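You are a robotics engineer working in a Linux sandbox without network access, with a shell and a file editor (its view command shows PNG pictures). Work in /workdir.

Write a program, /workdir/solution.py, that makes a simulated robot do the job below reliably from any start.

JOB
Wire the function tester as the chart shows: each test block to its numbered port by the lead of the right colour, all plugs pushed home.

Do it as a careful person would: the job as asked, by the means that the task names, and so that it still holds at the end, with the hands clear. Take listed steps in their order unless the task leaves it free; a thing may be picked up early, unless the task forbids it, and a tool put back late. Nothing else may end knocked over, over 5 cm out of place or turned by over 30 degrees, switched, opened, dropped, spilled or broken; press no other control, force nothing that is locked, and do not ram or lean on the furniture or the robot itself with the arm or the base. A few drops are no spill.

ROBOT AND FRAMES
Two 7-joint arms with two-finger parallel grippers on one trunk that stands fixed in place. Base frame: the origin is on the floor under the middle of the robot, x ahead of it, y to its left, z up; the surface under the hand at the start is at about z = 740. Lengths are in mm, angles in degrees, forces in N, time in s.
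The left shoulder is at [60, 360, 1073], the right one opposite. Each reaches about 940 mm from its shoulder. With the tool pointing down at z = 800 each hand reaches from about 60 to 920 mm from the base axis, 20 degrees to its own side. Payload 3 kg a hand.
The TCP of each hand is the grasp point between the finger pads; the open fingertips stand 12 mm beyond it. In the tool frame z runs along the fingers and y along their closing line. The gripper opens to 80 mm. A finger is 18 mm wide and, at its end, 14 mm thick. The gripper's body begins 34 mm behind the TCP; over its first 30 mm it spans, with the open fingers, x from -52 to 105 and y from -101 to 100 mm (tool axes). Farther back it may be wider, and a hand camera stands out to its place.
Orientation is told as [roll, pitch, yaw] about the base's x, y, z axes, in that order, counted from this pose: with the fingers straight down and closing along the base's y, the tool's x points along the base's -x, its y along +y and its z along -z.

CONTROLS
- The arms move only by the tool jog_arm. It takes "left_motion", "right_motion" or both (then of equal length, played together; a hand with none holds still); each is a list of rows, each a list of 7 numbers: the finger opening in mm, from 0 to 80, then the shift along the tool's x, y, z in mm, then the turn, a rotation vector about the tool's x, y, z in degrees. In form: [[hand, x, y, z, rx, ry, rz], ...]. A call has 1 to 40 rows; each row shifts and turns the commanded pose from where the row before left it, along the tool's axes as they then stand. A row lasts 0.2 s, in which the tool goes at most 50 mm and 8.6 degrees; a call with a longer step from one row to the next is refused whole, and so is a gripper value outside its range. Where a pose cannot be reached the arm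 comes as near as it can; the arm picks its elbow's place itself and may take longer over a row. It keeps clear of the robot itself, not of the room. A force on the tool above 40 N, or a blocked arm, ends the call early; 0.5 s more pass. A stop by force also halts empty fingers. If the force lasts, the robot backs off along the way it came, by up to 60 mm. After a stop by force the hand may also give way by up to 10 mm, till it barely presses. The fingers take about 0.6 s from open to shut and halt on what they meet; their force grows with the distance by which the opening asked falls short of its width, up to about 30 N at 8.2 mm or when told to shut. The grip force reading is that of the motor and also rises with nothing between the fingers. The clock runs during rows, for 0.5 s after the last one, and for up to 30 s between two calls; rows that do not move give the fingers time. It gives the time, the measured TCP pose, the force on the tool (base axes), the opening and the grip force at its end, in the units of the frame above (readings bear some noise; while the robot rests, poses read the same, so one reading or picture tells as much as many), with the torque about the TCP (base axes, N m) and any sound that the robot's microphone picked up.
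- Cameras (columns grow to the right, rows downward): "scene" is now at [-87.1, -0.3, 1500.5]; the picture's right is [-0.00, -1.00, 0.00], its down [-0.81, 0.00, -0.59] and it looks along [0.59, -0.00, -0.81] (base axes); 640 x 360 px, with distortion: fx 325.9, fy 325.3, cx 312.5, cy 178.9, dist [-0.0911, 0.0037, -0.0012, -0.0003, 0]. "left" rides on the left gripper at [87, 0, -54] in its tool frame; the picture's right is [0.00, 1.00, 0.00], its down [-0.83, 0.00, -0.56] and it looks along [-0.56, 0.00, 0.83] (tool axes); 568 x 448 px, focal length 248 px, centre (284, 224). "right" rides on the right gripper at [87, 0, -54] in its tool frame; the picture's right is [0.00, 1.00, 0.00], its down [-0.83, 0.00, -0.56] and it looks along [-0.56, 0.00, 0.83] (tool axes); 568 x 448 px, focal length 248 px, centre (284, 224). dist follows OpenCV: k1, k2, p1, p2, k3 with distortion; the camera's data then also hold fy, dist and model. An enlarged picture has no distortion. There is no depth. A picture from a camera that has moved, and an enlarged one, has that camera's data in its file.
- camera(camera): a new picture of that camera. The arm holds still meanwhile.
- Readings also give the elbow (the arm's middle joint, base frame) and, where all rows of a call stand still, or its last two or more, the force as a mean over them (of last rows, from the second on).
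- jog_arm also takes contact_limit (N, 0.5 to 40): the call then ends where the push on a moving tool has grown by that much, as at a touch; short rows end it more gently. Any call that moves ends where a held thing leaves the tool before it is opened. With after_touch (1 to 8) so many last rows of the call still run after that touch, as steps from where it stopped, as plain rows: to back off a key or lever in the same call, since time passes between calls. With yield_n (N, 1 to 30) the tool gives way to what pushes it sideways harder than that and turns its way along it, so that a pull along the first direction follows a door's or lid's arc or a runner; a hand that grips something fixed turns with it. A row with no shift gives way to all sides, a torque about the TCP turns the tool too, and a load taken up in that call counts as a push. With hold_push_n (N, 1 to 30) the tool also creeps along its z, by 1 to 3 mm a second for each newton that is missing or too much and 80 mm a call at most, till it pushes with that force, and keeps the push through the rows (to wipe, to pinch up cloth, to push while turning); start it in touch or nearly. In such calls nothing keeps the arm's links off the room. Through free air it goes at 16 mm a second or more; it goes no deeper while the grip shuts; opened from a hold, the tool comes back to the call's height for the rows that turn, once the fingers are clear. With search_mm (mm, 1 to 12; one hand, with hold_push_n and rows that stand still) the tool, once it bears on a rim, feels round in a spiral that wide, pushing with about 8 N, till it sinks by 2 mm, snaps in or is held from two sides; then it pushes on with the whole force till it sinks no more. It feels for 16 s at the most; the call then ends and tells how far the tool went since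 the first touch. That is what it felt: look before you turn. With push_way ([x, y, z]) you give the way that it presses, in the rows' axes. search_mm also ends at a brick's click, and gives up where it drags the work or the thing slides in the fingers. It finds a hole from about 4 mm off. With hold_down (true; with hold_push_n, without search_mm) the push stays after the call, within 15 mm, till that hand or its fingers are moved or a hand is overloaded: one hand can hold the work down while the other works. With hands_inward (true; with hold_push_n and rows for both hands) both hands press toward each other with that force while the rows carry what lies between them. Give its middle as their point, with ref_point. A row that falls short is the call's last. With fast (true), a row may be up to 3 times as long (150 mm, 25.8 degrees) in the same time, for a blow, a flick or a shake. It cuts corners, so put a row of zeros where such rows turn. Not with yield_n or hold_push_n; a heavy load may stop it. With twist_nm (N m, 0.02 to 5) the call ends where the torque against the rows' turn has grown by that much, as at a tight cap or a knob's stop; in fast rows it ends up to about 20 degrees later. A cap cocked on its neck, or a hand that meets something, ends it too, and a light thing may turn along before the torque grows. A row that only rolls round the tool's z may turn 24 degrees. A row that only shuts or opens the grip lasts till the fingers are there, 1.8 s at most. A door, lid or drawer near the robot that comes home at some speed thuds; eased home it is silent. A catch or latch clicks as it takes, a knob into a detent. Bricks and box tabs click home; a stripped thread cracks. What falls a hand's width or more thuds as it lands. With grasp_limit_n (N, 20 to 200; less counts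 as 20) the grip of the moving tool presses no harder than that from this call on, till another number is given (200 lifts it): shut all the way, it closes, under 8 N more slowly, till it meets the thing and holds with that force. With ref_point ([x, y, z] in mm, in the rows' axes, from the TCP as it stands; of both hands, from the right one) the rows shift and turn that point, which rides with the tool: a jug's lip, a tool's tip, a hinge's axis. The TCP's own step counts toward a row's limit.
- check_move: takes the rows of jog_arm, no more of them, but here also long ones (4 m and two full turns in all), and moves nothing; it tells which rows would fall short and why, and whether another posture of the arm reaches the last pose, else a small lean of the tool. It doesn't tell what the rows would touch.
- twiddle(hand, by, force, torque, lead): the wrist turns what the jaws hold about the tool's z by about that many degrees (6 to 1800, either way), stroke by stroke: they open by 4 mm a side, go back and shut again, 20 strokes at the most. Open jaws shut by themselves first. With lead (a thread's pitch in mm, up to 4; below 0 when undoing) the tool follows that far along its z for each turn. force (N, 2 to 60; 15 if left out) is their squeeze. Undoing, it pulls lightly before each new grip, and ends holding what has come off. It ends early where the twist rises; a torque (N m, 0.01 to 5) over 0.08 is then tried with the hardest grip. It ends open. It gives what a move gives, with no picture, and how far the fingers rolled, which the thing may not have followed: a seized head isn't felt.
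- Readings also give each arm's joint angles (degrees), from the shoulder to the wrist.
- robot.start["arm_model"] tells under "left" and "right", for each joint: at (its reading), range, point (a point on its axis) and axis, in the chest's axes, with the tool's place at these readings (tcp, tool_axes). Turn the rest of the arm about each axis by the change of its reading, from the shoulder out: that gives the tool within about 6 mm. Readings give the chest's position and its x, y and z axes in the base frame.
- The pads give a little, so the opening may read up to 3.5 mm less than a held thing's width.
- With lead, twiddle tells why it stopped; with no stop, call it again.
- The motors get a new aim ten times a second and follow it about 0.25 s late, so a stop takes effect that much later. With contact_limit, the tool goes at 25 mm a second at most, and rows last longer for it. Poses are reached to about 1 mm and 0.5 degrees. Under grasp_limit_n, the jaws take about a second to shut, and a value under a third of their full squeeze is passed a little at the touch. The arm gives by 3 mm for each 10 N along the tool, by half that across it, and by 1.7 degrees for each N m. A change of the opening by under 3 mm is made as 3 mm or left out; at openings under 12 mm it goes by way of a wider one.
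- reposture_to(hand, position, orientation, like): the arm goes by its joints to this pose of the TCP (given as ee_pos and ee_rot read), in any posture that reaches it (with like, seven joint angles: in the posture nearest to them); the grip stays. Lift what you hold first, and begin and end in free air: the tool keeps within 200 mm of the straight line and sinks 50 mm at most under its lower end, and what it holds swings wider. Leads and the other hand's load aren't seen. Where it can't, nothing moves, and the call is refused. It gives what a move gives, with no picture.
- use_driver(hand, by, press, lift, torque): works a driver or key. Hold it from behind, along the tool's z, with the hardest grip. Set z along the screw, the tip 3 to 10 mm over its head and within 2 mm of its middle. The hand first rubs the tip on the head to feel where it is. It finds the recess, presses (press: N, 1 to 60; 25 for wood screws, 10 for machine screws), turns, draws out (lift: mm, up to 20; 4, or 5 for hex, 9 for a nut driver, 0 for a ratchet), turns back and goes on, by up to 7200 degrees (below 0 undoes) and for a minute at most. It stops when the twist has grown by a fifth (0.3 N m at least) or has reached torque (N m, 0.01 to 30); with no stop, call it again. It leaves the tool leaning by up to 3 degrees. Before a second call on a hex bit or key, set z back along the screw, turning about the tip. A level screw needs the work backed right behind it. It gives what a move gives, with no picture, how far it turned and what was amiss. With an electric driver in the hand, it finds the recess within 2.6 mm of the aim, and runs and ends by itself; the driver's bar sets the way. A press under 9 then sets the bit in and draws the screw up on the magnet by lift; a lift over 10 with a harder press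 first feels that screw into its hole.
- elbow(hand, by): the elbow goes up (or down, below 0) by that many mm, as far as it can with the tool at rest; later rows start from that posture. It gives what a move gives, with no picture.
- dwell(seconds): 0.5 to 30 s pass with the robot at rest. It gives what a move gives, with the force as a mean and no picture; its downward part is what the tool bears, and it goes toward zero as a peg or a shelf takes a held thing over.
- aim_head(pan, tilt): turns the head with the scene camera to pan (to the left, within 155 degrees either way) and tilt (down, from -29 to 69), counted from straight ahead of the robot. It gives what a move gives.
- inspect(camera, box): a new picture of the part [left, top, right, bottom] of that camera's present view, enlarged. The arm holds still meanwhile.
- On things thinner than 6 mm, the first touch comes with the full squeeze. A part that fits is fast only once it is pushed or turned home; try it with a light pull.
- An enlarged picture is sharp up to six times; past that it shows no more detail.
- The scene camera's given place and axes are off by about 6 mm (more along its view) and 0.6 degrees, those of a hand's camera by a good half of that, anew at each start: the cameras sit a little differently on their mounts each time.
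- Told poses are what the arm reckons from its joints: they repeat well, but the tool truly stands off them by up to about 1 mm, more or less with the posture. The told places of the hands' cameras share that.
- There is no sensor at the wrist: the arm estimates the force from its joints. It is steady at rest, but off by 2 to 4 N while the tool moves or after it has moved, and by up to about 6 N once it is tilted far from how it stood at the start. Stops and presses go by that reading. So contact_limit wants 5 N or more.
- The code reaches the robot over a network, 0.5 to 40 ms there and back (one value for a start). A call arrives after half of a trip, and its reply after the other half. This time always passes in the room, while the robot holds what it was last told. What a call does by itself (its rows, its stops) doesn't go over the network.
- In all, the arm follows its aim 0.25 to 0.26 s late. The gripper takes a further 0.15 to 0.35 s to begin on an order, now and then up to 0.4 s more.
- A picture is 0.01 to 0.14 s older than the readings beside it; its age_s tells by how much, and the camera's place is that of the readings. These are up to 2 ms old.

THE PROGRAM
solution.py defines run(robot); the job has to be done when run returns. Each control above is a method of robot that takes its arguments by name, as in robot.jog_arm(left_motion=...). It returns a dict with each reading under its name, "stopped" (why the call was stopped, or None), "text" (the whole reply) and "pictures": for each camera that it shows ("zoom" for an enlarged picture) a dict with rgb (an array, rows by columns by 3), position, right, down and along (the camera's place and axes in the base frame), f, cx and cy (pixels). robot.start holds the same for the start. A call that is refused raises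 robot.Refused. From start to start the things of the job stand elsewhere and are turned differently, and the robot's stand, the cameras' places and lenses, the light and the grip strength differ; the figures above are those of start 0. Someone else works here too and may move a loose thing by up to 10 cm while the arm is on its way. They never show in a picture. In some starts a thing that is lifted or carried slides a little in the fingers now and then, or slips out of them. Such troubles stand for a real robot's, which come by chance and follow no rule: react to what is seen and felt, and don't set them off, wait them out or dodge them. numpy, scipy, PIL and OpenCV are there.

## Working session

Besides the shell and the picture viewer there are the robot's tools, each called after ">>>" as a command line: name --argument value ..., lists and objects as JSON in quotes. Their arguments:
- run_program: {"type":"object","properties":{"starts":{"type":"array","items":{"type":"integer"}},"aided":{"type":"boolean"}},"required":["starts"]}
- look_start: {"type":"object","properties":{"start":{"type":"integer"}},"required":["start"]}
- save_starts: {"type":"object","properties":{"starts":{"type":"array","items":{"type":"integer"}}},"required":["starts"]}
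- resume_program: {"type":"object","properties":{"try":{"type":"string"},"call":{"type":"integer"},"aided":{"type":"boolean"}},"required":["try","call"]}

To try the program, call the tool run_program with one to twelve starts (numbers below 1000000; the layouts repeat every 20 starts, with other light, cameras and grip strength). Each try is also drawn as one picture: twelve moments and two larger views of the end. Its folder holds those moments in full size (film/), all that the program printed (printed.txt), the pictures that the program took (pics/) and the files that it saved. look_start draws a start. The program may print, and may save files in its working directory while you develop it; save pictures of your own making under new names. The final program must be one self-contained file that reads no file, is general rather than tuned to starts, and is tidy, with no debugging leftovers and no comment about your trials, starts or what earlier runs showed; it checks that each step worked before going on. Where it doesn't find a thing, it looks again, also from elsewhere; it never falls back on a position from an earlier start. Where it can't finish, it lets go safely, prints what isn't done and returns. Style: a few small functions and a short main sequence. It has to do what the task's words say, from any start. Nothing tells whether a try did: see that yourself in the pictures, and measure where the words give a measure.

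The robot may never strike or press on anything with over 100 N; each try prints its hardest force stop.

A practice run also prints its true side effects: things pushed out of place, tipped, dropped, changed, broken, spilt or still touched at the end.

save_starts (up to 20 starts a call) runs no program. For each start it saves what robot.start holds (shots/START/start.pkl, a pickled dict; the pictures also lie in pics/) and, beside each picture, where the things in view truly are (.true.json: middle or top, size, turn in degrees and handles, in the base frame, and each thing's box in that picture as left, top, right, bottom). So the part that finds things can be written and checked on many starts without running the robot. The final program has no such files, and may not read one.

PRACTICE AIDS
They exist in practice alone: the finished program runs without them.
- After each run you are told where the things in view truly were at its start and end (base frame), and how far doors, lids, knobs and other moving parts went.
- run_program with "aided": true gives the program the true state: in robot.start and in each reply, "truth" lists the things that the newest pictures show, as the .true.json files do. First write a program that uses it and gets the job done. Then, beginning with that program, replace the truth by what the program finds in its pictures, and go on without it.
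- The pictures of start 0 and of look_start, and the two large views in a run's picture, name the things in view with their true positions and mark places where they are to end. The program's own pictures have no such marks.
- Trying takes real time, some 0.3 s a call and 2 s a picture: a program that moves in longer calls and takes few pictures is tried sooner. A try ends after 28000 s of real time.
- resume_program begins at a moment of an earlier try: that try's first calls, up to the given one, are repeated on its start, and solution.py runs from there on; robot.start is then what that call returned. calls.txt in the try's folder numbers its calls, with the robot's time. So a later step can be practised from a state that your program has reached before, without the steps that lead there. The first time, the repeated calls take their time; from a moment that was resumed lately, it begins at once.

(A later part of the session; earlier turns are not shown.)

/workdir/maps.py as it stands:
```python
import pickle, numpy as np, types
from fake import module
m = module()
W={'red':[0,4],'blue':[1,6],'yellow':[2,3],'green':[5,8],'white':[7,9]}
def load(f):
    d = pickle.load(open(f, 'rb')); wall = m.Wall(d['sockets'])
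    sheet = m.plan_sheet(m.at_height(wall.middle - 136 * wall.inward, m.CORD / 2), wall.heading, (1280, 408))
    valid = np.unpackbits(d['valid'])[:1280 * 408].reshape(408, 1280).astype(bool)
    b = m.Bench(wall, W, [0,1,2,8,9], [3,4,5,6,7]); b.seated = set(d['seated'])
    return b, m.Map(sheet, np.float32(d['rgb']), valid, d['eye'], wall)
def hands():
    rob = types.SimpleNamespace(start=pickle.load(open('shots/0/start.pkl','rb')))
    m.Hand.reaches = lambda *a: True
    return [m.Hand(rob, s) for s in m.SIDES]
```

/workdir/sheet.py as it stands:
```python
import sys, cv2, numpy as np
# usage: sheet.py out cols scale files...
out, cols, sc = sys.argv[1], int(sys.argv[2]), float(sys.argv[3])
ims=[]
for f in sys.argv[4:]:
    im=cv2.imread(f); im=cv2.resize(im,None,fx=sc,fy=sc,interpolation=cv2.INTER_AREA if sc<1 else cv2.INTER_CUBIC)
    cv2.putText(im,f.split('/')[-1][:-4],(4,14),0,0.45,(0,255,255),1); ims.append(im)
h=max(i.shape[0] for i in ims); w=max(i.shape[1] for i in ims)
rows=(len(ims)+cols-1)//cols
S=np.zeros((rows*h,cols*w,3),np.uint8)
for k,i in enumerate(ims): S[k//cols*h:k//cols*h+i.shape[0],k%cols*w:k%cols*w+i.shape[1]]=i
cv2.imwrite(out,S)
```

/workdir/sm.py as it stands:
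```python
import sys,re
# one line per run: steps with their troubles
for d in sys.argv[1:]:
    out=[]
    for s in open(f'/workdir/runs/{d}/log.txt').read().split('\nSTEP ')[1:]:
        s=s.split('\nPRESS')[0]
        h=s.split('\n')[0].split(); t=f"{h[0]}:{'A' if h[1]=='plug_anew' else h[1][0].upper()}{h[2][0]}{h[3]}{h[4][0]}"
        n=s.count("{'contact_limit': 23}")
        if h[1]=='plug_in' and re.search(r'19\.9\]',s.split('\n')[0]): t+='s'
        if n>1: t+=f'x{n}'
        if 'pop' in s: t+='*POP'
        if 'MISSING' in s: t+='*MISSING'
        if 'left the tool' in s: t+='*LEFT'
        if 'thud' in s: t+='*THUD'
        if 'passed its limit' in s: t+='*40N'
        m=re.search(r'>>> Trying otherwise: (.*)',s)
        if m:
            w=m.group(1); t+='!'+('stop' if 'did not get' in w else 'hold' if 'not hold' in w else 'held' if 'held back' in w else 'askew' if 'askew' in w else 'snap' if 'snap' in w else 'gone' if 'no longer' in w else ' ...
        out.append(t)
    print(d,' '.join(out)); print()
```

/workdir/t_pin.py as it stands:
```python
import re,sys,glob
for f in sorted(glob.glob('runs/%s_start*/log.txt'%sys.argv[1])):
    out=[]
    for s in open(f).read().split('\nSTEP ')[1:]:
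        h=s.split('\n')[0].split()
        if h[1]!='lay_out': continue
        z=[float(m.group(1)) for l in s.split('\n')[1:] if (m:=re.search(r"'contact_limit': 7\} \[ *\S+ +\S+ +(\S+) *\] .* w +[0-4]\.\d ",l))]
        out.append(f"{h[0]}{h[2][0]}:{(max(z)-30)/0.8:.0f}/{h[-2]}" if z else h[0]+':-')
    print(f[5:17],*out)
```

>>> run_program --starts '[701,703,705,706,708,709,710,711,713,714,717,718]' --aided true

```text
start 701: the program ran to its end; ended at 1066 s after 555 calls; force stops 0; side effects: none; picture: runs/025_start701/film.png
truly, at the start (base frame, mm): red lead middle [433.0, 162.0, 743.0]; red plug middle [463.0, 436.0, 747.0], turned -96.0 degrees; red plug middle [399.0, -112.0, 747.0], turned -104.0 degrees; blue lead middle [289.0, 58.0, 743.0]; blue plug middle [309.0, 333.0, 747.0], turned -93.0 degrees; blue plug middle [274.0, -217.0, 747.0], turned -88.0 degrees; yellow lead middle [474.0, -30.0, 743.0]; yellow plug middle [472.0, 155.0, 747.0], turned -100.0 degrees; yellow plug middle [473.0, -216.0, 747.0], turned -78.0 degrees; green lead middle [315.0, 5.0, 743.0]; green plug middle [324.0, 221.0, 747.0], turned -92.0 degrees; green plug middle [311.0, -211.0, 747.0], turned -96.0 degrees; white lead middle [360.0, 71.0, 743.0]; white plug middle [372.0, 296.0, 747.0], turned -93.0 degrees; white plug middle [343.0, -155.0, 747.0], turned -87.0 degrees; wiring chart middle [757.0, -58.0, 906.0], turned -93.0 degrees
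truly, at the end (base frame, mm): red lead middle [392.0, 224.0, 760.0]; red plug middle [508.0, 65.0, 780.0], turned 152.0 degrees; red plug middle [508.0, 405.0, 780.0], turned 90.0 degrees; blue lead middle [390.0, 155.0, 758.0]; blue plug middle [508.0, -25.0, 780.0], turned 90.0 degrees; blue plug middle [508.0, 310.0, 780.0], turned 48.0 degrees; yellow lead middle [414.0, 167.0, 758.0]; yellow plug middle [508.0, 215.0, 780.0], turned -147.0 degrees; yellow plug middle [508.0, 110.0, 779.0], turned -90.0 degrees; green lead middle [408.0, -93.0, 758.0]; green plug middle [508.0, -195.0, 780.0], turned 13.0 degrees; green plug middle [508.0, 20.0, 780.0], turned -97.0 degrees; white lead middle [404.0, -188.0, 758.0]; white plug middle [508.0, -310.0, 780.0], turned 90.0 degrees; white plug middle [508.0, -70.0, 780.0], turned 137.0 degrees
All leads are plugged in as the chart shows.

start 703: the program ran to its end; ended at 1149 s after 565 calls; force stops 0; side effects: none; picture: runs/025_start703/film.png
truly, at the start (base frame, mm): red lead middle [498.0, -49.0, 743.0]; red plug middle [494.0, 226.0, 747.0], turned -89.0 degrees; red plug middle [496.0, -325.0, 747.0], turned -97.0 degrees; blue lead middle [363.0, 55.0, 743.0]; blue plug middle [321.0, 327.0, 747.0], turned -80.0 degrees; blue plug middle [410.0, -217.0, 747.0], turned -75.0 degrees; yellow lead middle [445.0, -33.0, 743.0]; yellow plug middle [441.0, 153.0, 747.0], turned -99.0 degrees; yellow plug middle [446.0, -219.0, 747.0], turned -77.0 degrees; green lead middle [336.0, -98.0, 744.0]; green plug middle [326.0, 117.0, 747.0], turned -106.0 degrees; green plug middle [358.0, -313.0, 747.0], turned -85.0 degrees; white lead middle [325.0, 0.0, 743.0]; white plug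 middle [350.0, 224.0, 747.0], turned -93.0 degrees; white plug middle [306.0, -223.0, 747.0], turned -88.0 degrees; wiring chart middle [770.0, 103.0, 906.0], turned -93.0 degrees
truly, at the end (base frame, mm): red lead middle [398.0, 239.0, 760.0]; red plug middle [508.0, 65.0, 780.0], turned -51.0 degrees; red plug middle [508.0, 405.0, 780.0], turned 93.0 degrees; blue lead middle [389.0, 148.0, 758.0]; blue plug middle [508.0, 310.0, 780.0], turned -127.0 degrees; blue plug middle [508.0, -25.0, 780.0], turned -90.0 degrees; yellow lead middle [414.0, 162.0, 760.0]; yellow plug middle [508.0, 215.0, 780.0], turned 42.0 degrees; yellow plug middle [508.0, 110.0, 780.0], turned -174.0 degrees; green lead middle [407.0, -86.0, 759.0]; green plug middle [508.0, -195.0, 780.0], turned -37.0 degrees; green plug middle [508.0, 20.0, 780.0], turned 79.0 degrees; white lead middle [404.0, -192.0, 758.0]; white plug middle [508.0, -310.0, 780.0], turned 15.0 degrees; white plug middle [508.0, -70.0, 780.0], turned 84.0 degrees
All leads are plugged in as the chart shows.

start 705: the program ran to its end; ended at 1074 s after 547 calls; force stops 0; side effects: none; picture: runs/025_start705/film.png
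truly, at the start (base frame, mm): red lead middle [559.0, -32.0, 744.0]; red plug middle [574.0, 241.0, 747.0], turned -116.0 degrees; red plug middle [525.0, -305.0, 747.0], turned -91.0 degrees; blue lead middle [436.0, 41.0, 743.0]; blue plug middle [455.0, 316.0, 747.0], turned -93.0 degrees; blue plug middle [421.0, -234.0, 747.0], turned -88.0 degrees; yellow lead middle [626.0, 107.0, 743.0]; yellow plug middle [638.0, 293.0, 747.0], turned -104.0 degrees; yellow plug middle [611.0, -78.0, 747.0], turned -82.0 degrees; green lead middle [470.0, -9.0, 743.0]; green plug middle [464.0, 207.0, 747.0], turned -88.0 degrees; green plug middle [481.0, -224.0, 747.0], turned -92.0 degrees; white lead middle [577.0, 32.0, 743.0]; white plug middle [532.0, 252.0, 747.0], turned -48.0 degrees; white plug middle [583.0, -191.0, 747.0], turned -68.0 degrees
truly, at the end (base frame, mm): red lead middle [541.0, 231.0, 758.0]; red plug middle [658.0, 65.0, 780.0], turned -42.0 degrees; red plug middle [658.0, 405.0, 780.0], turned 90.0 degrees; blue lead middle [539.0, 148.0, 758.0]; blue plug middle [658.0, 310.0, 780.0], turned -12.0 degrees; blue plug middle [658.0, -25.0, 780.0], turned -90.0 degrees; yellow lead middle [567.0, 147.0, 760.0]; yellow plug middle [658.0, 215.0, 780.0], turned 33.0 degrees; yellow plug middle [658.0, 110.0, 780.0], turned -111.0 degrees; green lead middle [556.0, -87.0, 759.0]; green plug middle [658.0, 20.0, 780.0], turned 12.0 degrees; green plug middle [658.0, -195.0, 780.0], turned -110.0 degrees; white lead middle [556.0, -184.0, 757.0]; white plug middle [658.0, -70.0, 780.0], turned -170.0 degrees; white plug middle [658.0, -310.0, 780.0], turned -92.0 degrees
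All leads are plugged in as the chart shows.

start 706: the program ran to its end; ended at 872 s after 468 calls; force stops 0; side effects: none; picture: runs/025_start706/film.png
truly, at the start (base frame, mm): red lead middle [506.0, 118.0, 744.0]; red plug middle [540.0, 390.0, 747.0], turned -49.0 degrees; red plug middle [416.0, -137.0, 751.0], turned -166.0 degrees; blue lead middle [389.0, 2.0, 743.0]; blue plug middle [403.0, 278.0, 747.0], turned -92.0 degrees; blue plug middle [379.0, -273.0, 747.0], turned -87.0 degrees; yellow lead middle [574.0, -1.0, 743.0]; yellow plug middle [554.0, 184.0, 747.0], turned -95.0 degrees; yellow plug middle [589.0, -186.0, 747.0], turned -73.0 degrees; green lead middle [419.0, -84.0, 743.0]; green plug middle [409.0, 131.0, 747.0], turned -83.0 degrees; green plug middle [434.0, -300.0, 747.0], turned -94.0 degrees; white lead middle [485.0, -2.0, 743.0]; white plug middle [473.0, 223.0, 747.0], turned -88.0 degrees; white plug middle [491.0, -228.0, 747.0], turned -81.0 degrees; wiring chart middle [888.0, 28.0, 906.0], turned -82.0 degrees
truly, at the end (base frame, mm): red lead middle [492.0, 225.0, 757.0]; red plug middle [608.0, 405.0, 780.0], turned -90.0 degrees; red plug middle [608.0, 65.0, 780.0], turned -83.0 degrees; blue lead middle [489.0, 148.0, 758.0]; blue plug middle [608.0, 310.0, 780.0], turned 168.0 degrees; blue plug middle [608.0, -25.0, 780.0], turned -91.0 degrees; yellow lead middle [514.0, 155.0, 761.0]; yellow plug middle [608.0, 215.0, 780.0], turned 165.0 degrees; yellow plug middle [608.0, 110.0, 780.0], turned 172.0 degrees; green lead middle [506.0, -88.0, 759.0]; green plug middle [608.0, 20.0, 780.0], turned -129.0 degrees; green plug middle [608.0, -195.0, 780.0], turned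 -97.0 degrees; white lead middle [505.0, -191.0, 757.0]; white plug middle [608.0, -70.0, 780.0], turned -55.0 degrees; white plug middle [608.0, -310.0, 780.0], turned 157.0 degrees
All leads are plugged in as the chart shows.

start 708: the program ran to its end; ended at 964 s after 489 calls; force stops 0; side effects: none; picture: runs/025_start708/film.png
truly, at the start (base frame, mm): red lead middle [432.0, -77.0, 743.0]; red plug middle [389.0, 195.0, 747.0], turned 108.0 degrees; red plug middle [471.0, -350.0, 747.0], turned 101.0 degrees; blue lead middle [324.0, 59.0, 743.0]; blue plug middle [318.0, 335.0, 747.0], turned -87.0 degrees; blue plug middle [336.0, -217.0, 747.0], turned -82.0 degrees; yellow lead middle [528.0, -92.0, 743.0]; yellow plug middle [521.0, 94.0, 747.0], turned -102.0 degrees; yellow plug middle [532.0, -277.0, 747.0], turned -76.0 degrees; green lead middle [375.0, -180.0, 743.0]; green plug middle [372.0, 35.0, 747.0], turned -88.0 degrees; green plug middle [383.0, -396.0, 747.0], turned -93.0 degrees; white lead middle [494.0, -198.0, 743.0]; white plug middle [540.0, 23.0, 748.0], turned -103.0 degrees; white plug middle [446.0, -418.0, 747.0], turned -97.0 degrees; wiring chart middle [816.0, 18.0, 906.0], turned -80.0 degrees
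truly, at the end (base frame, mm): red lead middle [475.0, 125.0, 754.0]; red plug middle [558.0, 305.0, 780.0], turned 150.0 degrees; red plug middle [558.0, -35.0, 780.0], turned 109.0 degrees; blue lead middle [440.0, 50.0, 757.0]; blue plug middle [558.0, -125.0, 780.0], turned 90.0 degrees; blue plug middle [558.0, 210.0, 780.0], turned -55.0 degrees; yellow lead middle [462.0, 59.0, 760.0]; yellow plug middle [558.0, 10.0, 780.0], turned 26.0 degrees; yellow plug middle [558.0, 115.0, 780.0], turned -93.0 degrees; green lead middle [457.0, -188.0, 759.0]; green plug middle [558.0, -295.0, 780.0], turned -171.0 degrees; green plug middle [558.0, -80.0, 780.0], turned -101.0 degrees; white lead middle [454.0, -288.0, 758.0]; white plug middle [558.0, -410.0, 780.0], turned -17.0 degrees; white plug middle [558.0, -170.0, 780.0], turned 56.0 degrees
All leads are plugged in as the chart shows.

start 709: the program ran to its end; ended at 1272 s after 670 calls; force stops 0; side effects: none; picture: runs/025_start709/film.png
truly, at the start (base frame, mm): red lead middle [460.0, -1.0, 743.0]; red plug middle [421.0, 272.0, 747.0], turned 25.0 degrees; red plug middle [490.0, -275.0, 747.0], turned 124.0 degrees; blue lead middle [293.0, -30.0, 743.0]; blue plug middle [288.0, 245.0, 747.0], turned -83.0 degrees; blue plug middle [302.0, -306.0, 747.0], turned -74.0 degrees; yellow lead middle [466.0, 124.0, 745.0]; yellow plug middle [477.0, 309.0, 747.0], turned -142.0 degrees; yellow plug middle [452.0, -61.0, 748.0], turned -83.0 degrees; green lead middle [321.0, -19.0, 743.0]; green plug middle [334.0, 196.0, 747.0], turned -91.0 degrees; green plug middle [318.0, -234.0, 747.0], turned -69.0 degrees; white lead middle [341.0, 64.0, 744.0]; white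 plug middle [372.0, 288.0, 747.0], turned 82.0 degrees; white plug middle [311.0, -160.0, 748.0], turned -96.0 degrees; wiring chart middle [784.0, 193.0, 906.0], turned -83.0 degrees
truly, at the end (base frame, mm): red lead middle [392.0, 279.0, 757.0]; red plug middle [508.0, 455.0, 780.0], turned -90.0 degrees; red plug middle [508.0, 115.0, 780.0], turned -28.0 degrees; blue lead middle [392.0, 194.0, 754.0]; blue plug middle [508.0, 25.0, 780.0], turned -92.0 degrees; blue plug middle [508.0, 360.0, 780.0], turned 174.0 degrees; yellow lead middle [413.0, 214.0, 759.0]; yellow plug middle [508.0, 265.0, 780.0], turned -166.0 degrees; yellow plug middle [508.0, 160.0, 780.0], turned -90.0 degrees; green lead middle [406.0, -34.0, 760.0]; green plug middle [508.0, -145.0, 780.0], turned 90.0 degrees; green plug middle [508.0, 70.0, 780.0], turned -78.0 degrees; white lead middle [405.0, -144.0, 758.0]; white plug middle [508.0, -260.0, 780.0], turned 167.0 degrees; white plug middle [508.0, -20.0, 780.0], turned 90.0 degrees
All leads are plugged in as the chart shows.

start 710: the program ran to its end; ended at 910 s after 478 calls; force stops 0; side effects: none; picture: runs/025_start710/film.png
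truly, at the start (base frame, mm): red lead middle [453.0, 108.0, 743.0]; red plug middle [452.0, 383.0, 747.0], turned -90.0 degrees; red plug middle [449.0, -168.0, 747.0], turned -97.0 degrees; blue lead middle [342.0, 153.0, 743.0]; blue plug middle [375.0, 427.0, 747.0], turned -95.0 degrees; blue plug middle [314.0, -121.0, 747.0], turned -90.0 degrees; yellow lead middle [507.0, 117.0, 743.0]; yellow plug middle [480.0, 301.0, 747.0], turned -93.0 degrees; yellow plug middle [530.0, -67.0, 747.0], turned -70.0 degrees; green lead middle [358.0, 1.0, 743.0]; green plug middle [367.0, 216.0, 747.0], turned -92.0 degrees; green plug middle [353.0, -215.0, 747.0], turned -96.0 degrees; white lead middle [408.0, -115.0, 743.0]; white plug middle [436.0, 109.0, 747.0], turned -98.0 degrees; white plug middle [376.0, -338.0, 747.0], turned -91.0 degrees; wiring chart middle [832.0, -25.0, 906.0], turned -84.0 degrees
truly, at the end (base frame, mm): red lead middle [441.0, 233.0, 758.0]; red plug middle [558.0, 405.0, 780.0], turned -18.0 degrees; red plug middle [558.0, 65.0, 780.0], turned -43.0 degrees; blue lead middle [439.0, 148.0, 759.0]; blue plug middle [558.0, 310.0, 780.0], turned 94.0 degrees; blue plug middle [558.0, -25.0, 780.0], turned -90.0 degrees; yellow lead middle [461.0, 162.0, 762.0]; yellow plug middle [558.0, 215.0, 780.0], turned 1.0 degrees; yellow plug middle [558.0, 110.0, 780.0], turned -54.0 degrees; green lead middle [457.0, -88.0, 760.0]; green plug middle [558.0, 20.0, 780.0], turned 90.0 degrees; green plug middle [558.0, -195.0, 780.0], turned 90.0 degrees; white lead middle [455.0, -191.0, 758.0]; white plug middle [558.0, -310.0, 780.0], turned -159.0 degrees; white plug middle [558.0, -70.0, 780.0], turned -12.0 degrees
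All leads are plugged in as the chart shows.

start 711: the program ran to its end; ended at 1038 s after 553 calls; force stops 0; side effects: none; picture: runs/025_start711/film.png
truly, at the start (base frame, mm): red lead middle [456.0, 271.0, 743.0]; red plug middle [413.0, 543.0, 747.0], turned -84.0 degrees; red plug middle [496.0, -1.0, 747.0], turned -83.0 degrees; blue lead middle [363.0, 96.0, 743.0]; blue plug middle [306.0, 365.0, 747.0], turned -71.0 degrees; blue plug middle [426.0, -172.0, 747.0], turned -73.0 degrees; yellow lead middle [452.0, 140.0, 743.0]; yellow plug middle [464.0, 323.0, 747.0], turned 47.0 degrees; yellow plug middle [462.0, -45.0, 747.0], turned -91.0 degrees; green lead middle [316.0, 73.0, 743.0]; green plug middle [332.0, 288.0, 747.0], turned -81.0 degrees; green plug middle [307.0, -143.0, 747.0], turned -144.0 degrees; white lead middle [434.0, 52.0, 743.0]; white plug middle [388.0, 273.0, 747.0], turned -81.0 degrees; white plug middle [479.0, -169.0, 747.0], turned -74.0 degrees; wiring chart middle [786.0, 125.0, 906.0], turned -83.0 degrees
truly, at the end (base frame, mm): red lead middle [396.0, 325.0, 757.0]; red plug middle [508.0, 505.0, 780.0], turned -102.0 degrees; red plug middle [508.0, 165.0, 780.0], turned -90.0 degrees; blue lead middle [392.0, 237.0, 756.0]; blue plug middle [508.0, 75.0, 780.0], turned 155.0 degrees; blue plug middle [508.0, 410.0, 780.0], turned 90.0 degrees; yellow lead middle [426.0, 240.0, 791.0]; yellow plug middle [508.0, 315.0, 780.0], turned 48.0 degrees; yellow plug middle [508.0, 210.0, 780.0], turned -48.0 degrees; green lead middle [408.0, 15.0, 757.0]; green plug middle [508.0, -95.0, 780.0], turned -12.0 degrees; green plug middle [508.0, 120.0, 780.0], turned 87.0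 degrees; white lead middle [406.0, -85.0, 757.0]; white plug middle [508.0, 30.0, 780.0], turned 54.0 degrees; white plug middle [508.0, -210.0, 780.0], turned 159.0 degrees
All leads are plugged in as the chart shows.

start 713: the program ran to its end; ended at 941 s after 491 calls; force stops 0; side effects: none; picture: runs/025_start713/film.png
truly, at the start (base frame, mm): red lead middle [493.0, -8.0, 743.0]; red plug middle [457.0, 266.0, 747.0], turned -82.0 degrees; red plug middle [524.0, -282.0, 747.0], turned -90.0 degrees; blue lead middle [407.0, 120.0, 743.0]; blue plug middle [422.0, 395.0, 747.0], turned -88.0 degrees; blue plug middle [387.0, -155.0, 747.0], turned 83.0 degrees; yellow lead middle [531.0, 95.0, 743.0]; yellow plug middle [535.0, 280.0, 747.0], turned -102.0 degrees; yellow plug middle [524.0, -91.0, 747.0], turned -80.0 degrees; green lead middle [421.0, -73.0, 744.0]; green plug middle [367.0, 135.0, 747.0], turned -67.0 degrees; green plug middle [483.0, -280.0, 747.0], turned -88.0 degrees; white lead middle [424.0, -27.0, 744.0]; white plug middle [398.0, 189.0, 750.0], turned 21.0 degrees; white plug middle [398.0, -247.0, 747.0], turned -164.0 degrees; wiring chart middle [832.0, 141.0, 906.0], turned -92.0 degrees
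truly, at the end (base frame, mm): red lead middle [443.0, 233.0, 756.0]; red plug middle [558.0, 405.0, 780.0], turned 52.0 degrees; red plug middle [558.0, 65.0, 780.0], turned -90.0 degrees; blue lead middle [439.0, 149.0, 759.0]; blue plug middle [558.0, 310.0, 780.0], turned -94.0 degrees; blue plug middle [558.0, -25.0, 780.0], turned -90.0 degrees; yellow lead middle [463.0, 159.0, 764.0]; yellow plug middle [558.0, 110.0, 780.0], turned 90.0 degrees; yellow plug middle [558.0, 215.0, 780.0], turned -27.0 degrees; green lead middle [456.0, -92.0, 761.0]; green plug middle [558.0, -195.0, 780.0], turned -72.0 degrees; green plug middle [558.0, 20.0, 780.0], turned 90.0 degrees; white lead middle [455.0, -188.0, 758.0]; white plug middle [558.0, -70.0, 780.0], turned -90.0 degrees; white plug middle [558.0, -310.0, 780.0], turned -63.0 degrees
All leads are plugged in as the chart shows.

start 714: the program ran to its end; ended at 988 s after 504 calls; force stops 0; side effects: none; picture: runs/025_start714/film.png
truly, at the start (base frame, mm): red lead middle [523.0, 75.0, 743.0]; red plug middle [509.0, 350.0, 747.0], turned -89.0 degrees; red plug middle [539.0, -200.0, 747.0], turned -95.0 degrees; blue lead middle [387.0, 143.0, 743.0]; blue plug middle [387.0, 419.0, 747.0], turned -89.0 degrees; blue plug middle [392.0, -132.0, 747.0], turned -84.0 degrees; yellow lead middle [585.0, -12.0, 743.0]; yellow plug middle [587.0, 174.0, 747.0], turned -102.0 degrees; yellow plug middle [578.0, -197.0, 747.0], turned -80.0 degrees; green lead middle [425.0, -30.0, 743.0]; green plug middle [421.0, 185.0, 747.0], turned -88.0 degrees; green plug middle [435.0, -246.0, 747.0], turned -92.0 degrees; white lead middle [529.0, 79.0, 744.0]; white plug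 middle [554.0, 302.0, 747.0], turned -78.0 degrees; white plug middle [479.0, -139.0, 747.0], turned -144.0 degrees; wiring chart middle [903.0, 69.0, 906.0], turned -91.0 degrees
truly, at the end (base frame, mm): red lead middle [497.0, 265.0, 758.0]; red plug middle [608.0, 115.0, 780.0], turned 115.0 degrees; red plug middle [608.0, 455.0, 780.0], turned 91.0 degrees; blue lead middle [490.0, 186.0, 757.0]; blue plug middle [608.0, 25.0, 780.0], turned -41.0 degrees; blue plug middle [608.0, 360.0, 780.0], turned 90.0 degrees; yellow lead middle [514.0, 216.0, 760.0]; yellow plug middle [608.0, 265.0, 780.0], turned 133.0 degrees; yellow plug middle [608.0, 160.0, 780.0], turned -4.0 degrees; green lead middle [506.0, -37.0, 759.0]; green plug middle [608.0, 70.0, 780.0], turned 77.0 degrees; green plug middle [608.0, -145.0, 780.0], turned 33.0 degrees; white lead middle [504.0, -139.0, 757.0]; white plug middle [608.0, -260.0, 780.0], turned 7.0 degrees; white plug middle [608.0, -20.0, 780.0], turned 162.0 degrees
All leads are plugged in as the chart shows.

start 717: the program ran to its end; ended at 913 s after 463 calls; force stops 0; side effects: none; picture: runs/025_start717/film.png
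truly, at the start (base frame, mm): red lead middle [579.0, 15.0, 743.0]; red plug middle [520.0, 284.0, 747.0], turned -78.0 degrees; red plug middle [632.0, -256.0, 747.0], turned -85.0 degrees; blue lead middle [506.0, 17.0, 743.0]; blue plug middle [467.0, 290.0, 747.0], turned -85.0 degrees; blue plug middle [553.0, -254.0, 747.0], turned -79.0 degrees; yellow lead middle [623.0, 11.0, 743.0]; yellow plug middle [597.0, 195.0, 747.0], turned -93.0 degrees; yellow plug middle [646.0, -174.0, 747.0], turned -71.0 degrees; green lead middle [453.0, -37.0, 743.0]; green plug middle [468.0, 179.0, 747.0], turned -93.0 degrees; green plug middle [444.0, -252.0, 747.0], turned -97.0 degrees; white lead middle [499.0, -99.0, 744.0]; white plug middle [515.0, 126.0, 747.0], turned -91.0 degrees; white plug middle [491.0, -324.0, 747.0], turned -82.0 degrees
truly, at the end (base frame, mm): red lead middle [541.0, 231.0, 759.0]; red plug middle [658.0, 65.0, 780.0], turned 65.0 degrees; red plug middle [658.0, 405.0, 780.0], turned 90.0 degrees; blue lead middle [539.0, 148.0, 758.0]; blue plug middle [658.0, 310.0, 780.0], turned 18.0 degrees; blue plug middle [658.0, -25.0, 780.0], turned -90.0 degrees; yellow lead middle [561.0, 157.0, 763.0]; yellow plug middle [658.0, 215.0, 780.0], turned -90.0 degrees; yellow plug middle [658.0, 110.0, 780.0], turned 83.0 degrees; green lead middle [556.0, -85.0, 759.0]; green plug middle [658.0, -195.0, 780.0], turned 90.0 degrees; green plug middle [658.0, 20.0, 780.0], turned -176.0 degrees; white lead middle [554.0, -190.0, 758.0]; white plug middle [658.0, -310.0, 780.0], turned -131.0 degrees; white plug middle [658.0, -70.0, 780.0], turned 100.0 degrees
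All leads are plugged in as the chart shows.

start 718: the program ran to its end; ended at 1062 s after 538 calls; force stops 0; side effects: none; picture: runs/025_start718/film.png
truly, at the start (base frame, mm): red lead middle [445.0, 71.0, 743.0]; red plug middle [447.0, 346.0, 747.0], turned -90.0 degrees; red plug middle [437.0, -205.0, 747.0], turned -99.0 degrees; blue lead middle [348.0, -125.0, 743.0]; blue plug middle [332.0, 150.0, 747.0], turned -85.0 degrees; blue plug middle [369.0, -400.0, 747.0], turned -80.0 degrees; yellow lead middle [532.0, -31.0, 743.0]; yellow plug middle [522.0, 154.0, 747.0], turned -98.0 degrees; yellow plug middle [538.0, -217.0, 747.0], turned -76.0 degrees; green lead middle [390.0, -201.0, 744.0]; green plug middle [370.0, 13.0, 748.0], turned -82.0 degrees; green plug middle [411.0, -416.0, 747.0], turned -51.0 degrees; white lead middle [397.0, 19.0, 744.0]; white plug middle [427.0, 243.0, 747.0], turned 87.0 degrees; white plug middle [404.0, -202.0, 748.0], turned -71.0 degrees; wiring chart middle [830.0, 24.0, 906.0], turned -90.0 degrees
truly, at the end (base frame, mm): red lead middle [443.0, 173.0, 761.0]; red plug middle [558.0, 15.0, 780.0], turned 128.0 degrees; red plug middle [558.0, 355.0, 780.0], turned 90.0 degrees; blue lead middle [442.0, 88.0, 757.0]; blue plug middle [558.0, 260.0, 780.0], turned 161.0 degrees; blue plug middle [558.0, -75.0, 780.0], turned -174.0 degrees; yellow lead middle [462.0, 103.0, 762.0]; yellow plug middle [558.0, 60.0, 780.0], turned 140.0 degrees; yellow plug middle [558.0, 165.0, 780.0], turned 90.0 degrees; green lead middle [457.0, -136.0, 759.0]; green plug middle [558.0, -245.0, 780.0], turned -29.0 degrees; green plug middle [558.0, -30.0, 780.0], turned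 -35.0 degrees; white lead middle [455.0, -236.0, 757.0]; white plug middle [558.0, -360.0, 780.0], turned 28.0 degrees; white plug middle [558.0, -120.0, 780.0], turned -93.0 degrees
All leads are plugged in as the chart shows.
```

```bash
cd /workdir && python3 sm.py $(cd runs; ls -d 025_*) | grep -v '^$'; grep -h "heard" runs/025_*/log.txt | sed -E 's/.*heard: ([a-z ,]*).*/\1/' | sort | uniq -c; grep -c "^PRESS" runs/025_*/log.txt | tr '\n' ' '; grep -h ">>>" runs/025_*/log.txt | sort | uniq -c;  python3 t_pin.py 025; python3 t_land.py 025 | tail -5; python3 sheet.py tmp/a.png 2 0.62 runs/025_*/end.jpg
```

```text
025_start701 1:Ry-r 2:Ly-r 3:Rr-l 4:Lr-l 5:Pw7rs 6:Pw9l 7:Pr4l 8:Pr0l 9:Ly-l 10:Py2ls 11:Py3ls 12:Pg8rs 13:Pg5l 14:Pb1l 15:Pb6r
025_start703 1:Rr-r 2:Ly-l 3:Lr-l 4:Pr0l!held 5:Py2l 6:Py3lsx4 7:Pr4ls 8:Pr0l 9:Pg8rs 10:Pg5ls 11:Pw9rs 12:Pw7r 13:Pb1l 14:Pb6r
025_start705 1:Ry-l 2:Ly-l 3:Py2l 4:Py3rs 5:Lr-r 6:Pr4ls 7:Pr0l 8:Pw7l 9:Aw7rx3*POP 10:Pw9r 11:Pg8rs 12:Pg5l 13:Pb1l 14:Pb6r
025_start706 1:Ly-l 2:Py2ls 3:Py3ls 4:Pr4rs 5:Pr0ls 6:Pw9r 7:Pw7rs 8:Pg8r 9:Pg5l 10:Pb1l 11:Pb6r
025_start708 1:Ry-l!held 2:Ly-l 3:Pr0l 4:Pr4rs 5:Pw7r 6:Pw9r 7:Py3ls 8:Py2l 9:Pg8l 10:Pg5r 11:Pb1l 12:Pb6r
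025_start709 1:Ry-l 2:Ry-r 3:Ly-r 4:Rr-r 5:Lr-r 6:Pb1l 7:Pb6ls!free 8:Lb-l 9:Pb6rs 10:Pw9rsx3 11:Pw7ls 12:Pg5l 13:Pg8l 14:Ry-l 15:Pr4ls 16:Pr0ls 17:Py2l 18:Py3rs!free 19:Py3rs!free 20:Ay2l*POP 21:Py3l
025_start710 1:Ly-l 2:Pw9rs 3:Pw7rx3 4:Py2ls 5:Py3ls 6:Pr0l 7:Pr4ls 8:Pg8rs 9:Pg5l 10:Pb1l 11:Pb6r
025_start711 1:Ry-l 2:Ry-l 3:Pw7l 4:Ly-l 5:Pw9l 6:Py2ls 7:Lr-l 8:Py3rs 9:Pr0l 10:Pr4rs 11:Pg5rs!free 12:Pg5r 13:Pg8rs 14:Pb6ls 15:Pb1l
025_start713 1:Ry-l!held 2:Ly-l 3:Py3l 4:Py2lx5 5:Pr0l 6:Pr4r 7:Pw9r 8:Pw7l 9:Pg8ls 10:Pg5l 11:Pb1l 12:Pb6r
025_start714 1:Ry-r 2:Ly-r 3:Py2l 4:Py3l 5:Pw7r 6:Pw9r 7:Pr4l 8:Pr0l 9:Pb6l 10:Pb1l 11:Pg5ls!free 12:Pg8r 13:Pg5l
025_start717 1:Ly-l 2:Py2l 3:Py3ls 4:Pr4l 5:Pr0l 6:Pw7r 7:Pw9r 8:Pg5r 9:Pg8r 10:Pb1ls 11:Pb6r
025_start718 1:Ry-r 2:Ly-r 3:Py3l 4:Py2r 5:Pr4l 6:Pr0l 7:Pb6ls!held 8:Pb6l 9:Pb1l 10:Pw7rs 11:Lw-r 12:Pw9r 13:Pg5r 14:Pg8r
      2 pop 
    122 snap 
runs/025_start701/log.txt:10 runs/025_start703/log.txt:10 runs/025_start705/log.txt:10 runs/025_start706/log.txt:10 runs/025_start708/log.txt:10 runs/025_start709/log.txt:10 runs/025_start710/log.txt:10 runs/025_start711/log.txt:10 runs/025_start713/log.txt:10 runs/025_start714/log.txt:10 runs/025_start717/log.txt:10 runs/025_start718/log.txt:10       2 >>> A plug was not pushed a second time: the left hand is held back.
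     12 >>> All leads are plugged in as the chart shows.
      1 >>> Trying otherwise: the blue plug does not lie free where it was seen.
      2 >>> Trying otherwise: the green plug does not lie free where it was seen.
      4 >>> Trying otherwise: the left hand is held back.
      2 >>> Trying otherwise: the yellow plug does not lie free where it was seen.
025_start701 2y:75/90 4r:75/89 9y:76/92
025_start703 2y:75/79 3r:76/86
025_start705 2y:76/65 5r:75/142
025_start706 1y:89/62
025_start708 2y:76/80
025_start709 3y:75/97 5r:75/81 8b:76/236
025_start710 1y:76/82
025_start711 4y:99/89 7r:76/100
025_start713 2y:110/70
025_start714 2y:75/52
025_start717 1y:75/66
025_start718 2y:76/91 11w:76/195
[[  37.  146.  -75. -188.]
 [  51.  183.  -52. -111.]
 [  58.  200.  -48. -101.]
 [  66.  212.  -39.  -91.]
 [  81.  223.  -16.  -83.]]
```

View /workdir/tmp/a.png

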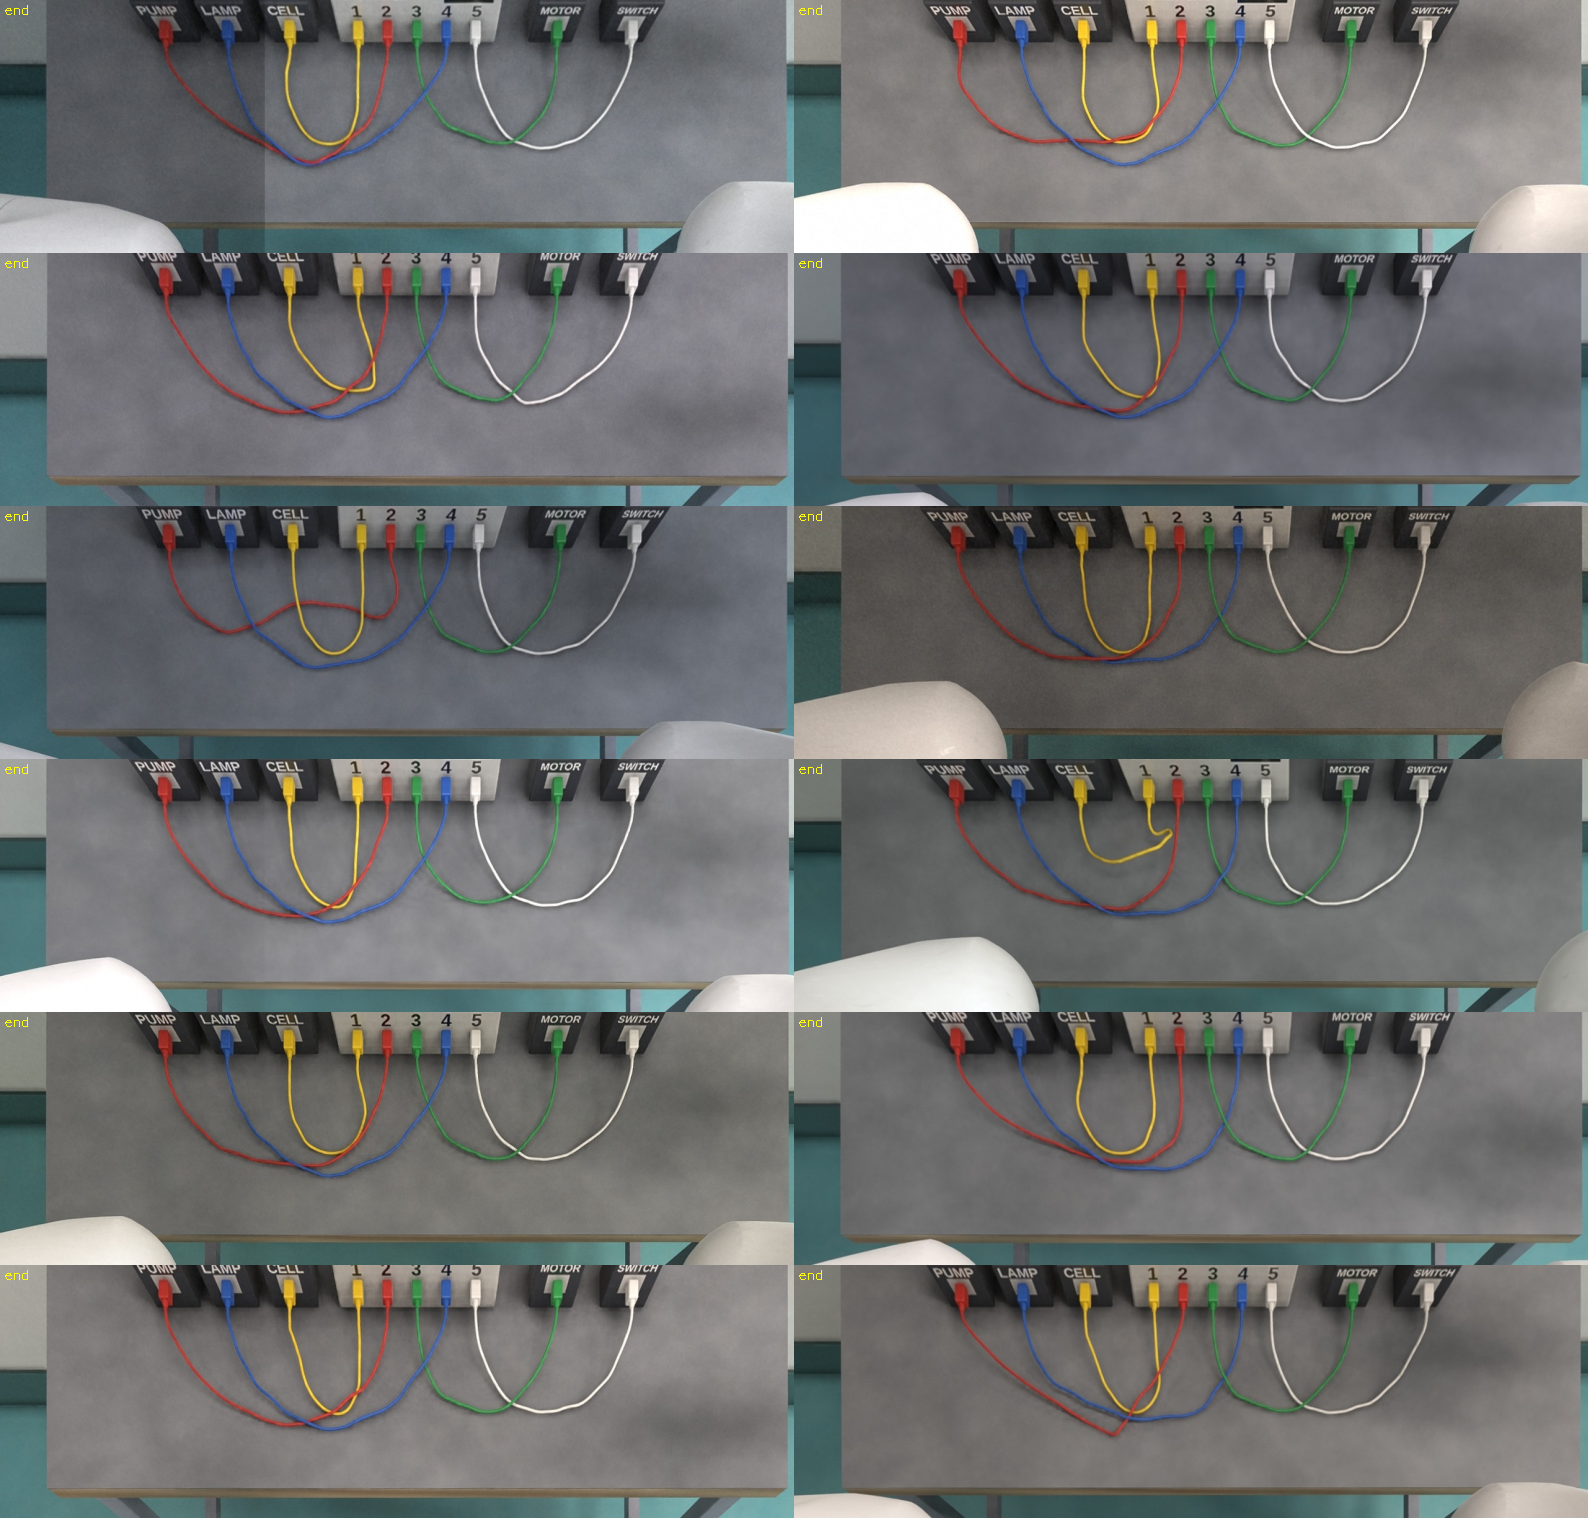

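```bash
cd /workdir; ls; ls runs | tail -30; wc -l src/*.py; grep -n "held back" runs/025_*/printed.txt runs/025_*/log.txt | head -20
```

```text
base.py
e1.py
e2.py
e3.py
ed.py
fake.py
fits.py
held.py
ins.py
maps.py
mk.sh
mkd.sh
mkheld.py
mkx.sh
ms.sh
pics
runs
sheet.py
shots
sm.py
solution.py
src
st2.py
st3.py
st4.py
start0
stops.py
stp.sh
surv
t_cal.py
t_dbg.py
t_f.py
t_first.py
t_held.py
t_held2.py
t_held3.py
t_held4.py
t_land.py
t_lay.py
t_map.py
t_pin.py
t_plan.py
t_q.py
t_read.py
t_tr.py
t_v.py
t_w1.py
t_w2.py
t_w3.py
t_white.py
tmp
tr.sh
util.py
viz.py
x_cal.py
x_dev.py
x_pre.py
x_t1.py
x_t2.py
x_t3.py
x_t4.py
x_t5.py
021_start419
022_start402
022_start404
022_start415
022_start500
023_start600
023_start602
023_start603
023_start604
023_start605
023_start607
023_start609
023_start611
023_start612
023_start615
023_start616
023_start619
024_start609
025_start701
025_start703
025_start705
025_start706
025_start708
025_start709
025_start710
025_start711
025_start713
025_start714
025_start717
025_start718
   71 src/10_head.py
  100 src/20_pictures.py
  134 src/30_reading.py
  155 src/40_hand.py
   67 src/50_calibrate.py
  147 src/60_map.py
   47 src/65_held.py
  299 src/70_plan.py
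  186 src/80_steps.py
   76 src/90_main.py
 1282 total
runs/025_start703/log.txt:88:>>> Trying otherwise: the left hand is held back.
runs/025_start703/log.txt:327:>>> A plug was not pushed a second time: the left hand is held back.
runs/025_start708/log.txt:29:>>> Trying otherwise: the left hand is held back.
runs/025_start709/log.txt:407:>>> A plug was not pushed a second time: the left hand is held back.
runs/025_start713/log.txt:27:>>> Trying otherwise: the left hand is held back.
runs/025_start718/log.txt:142:>>> Trying otherwise: the left hand is held back.
```

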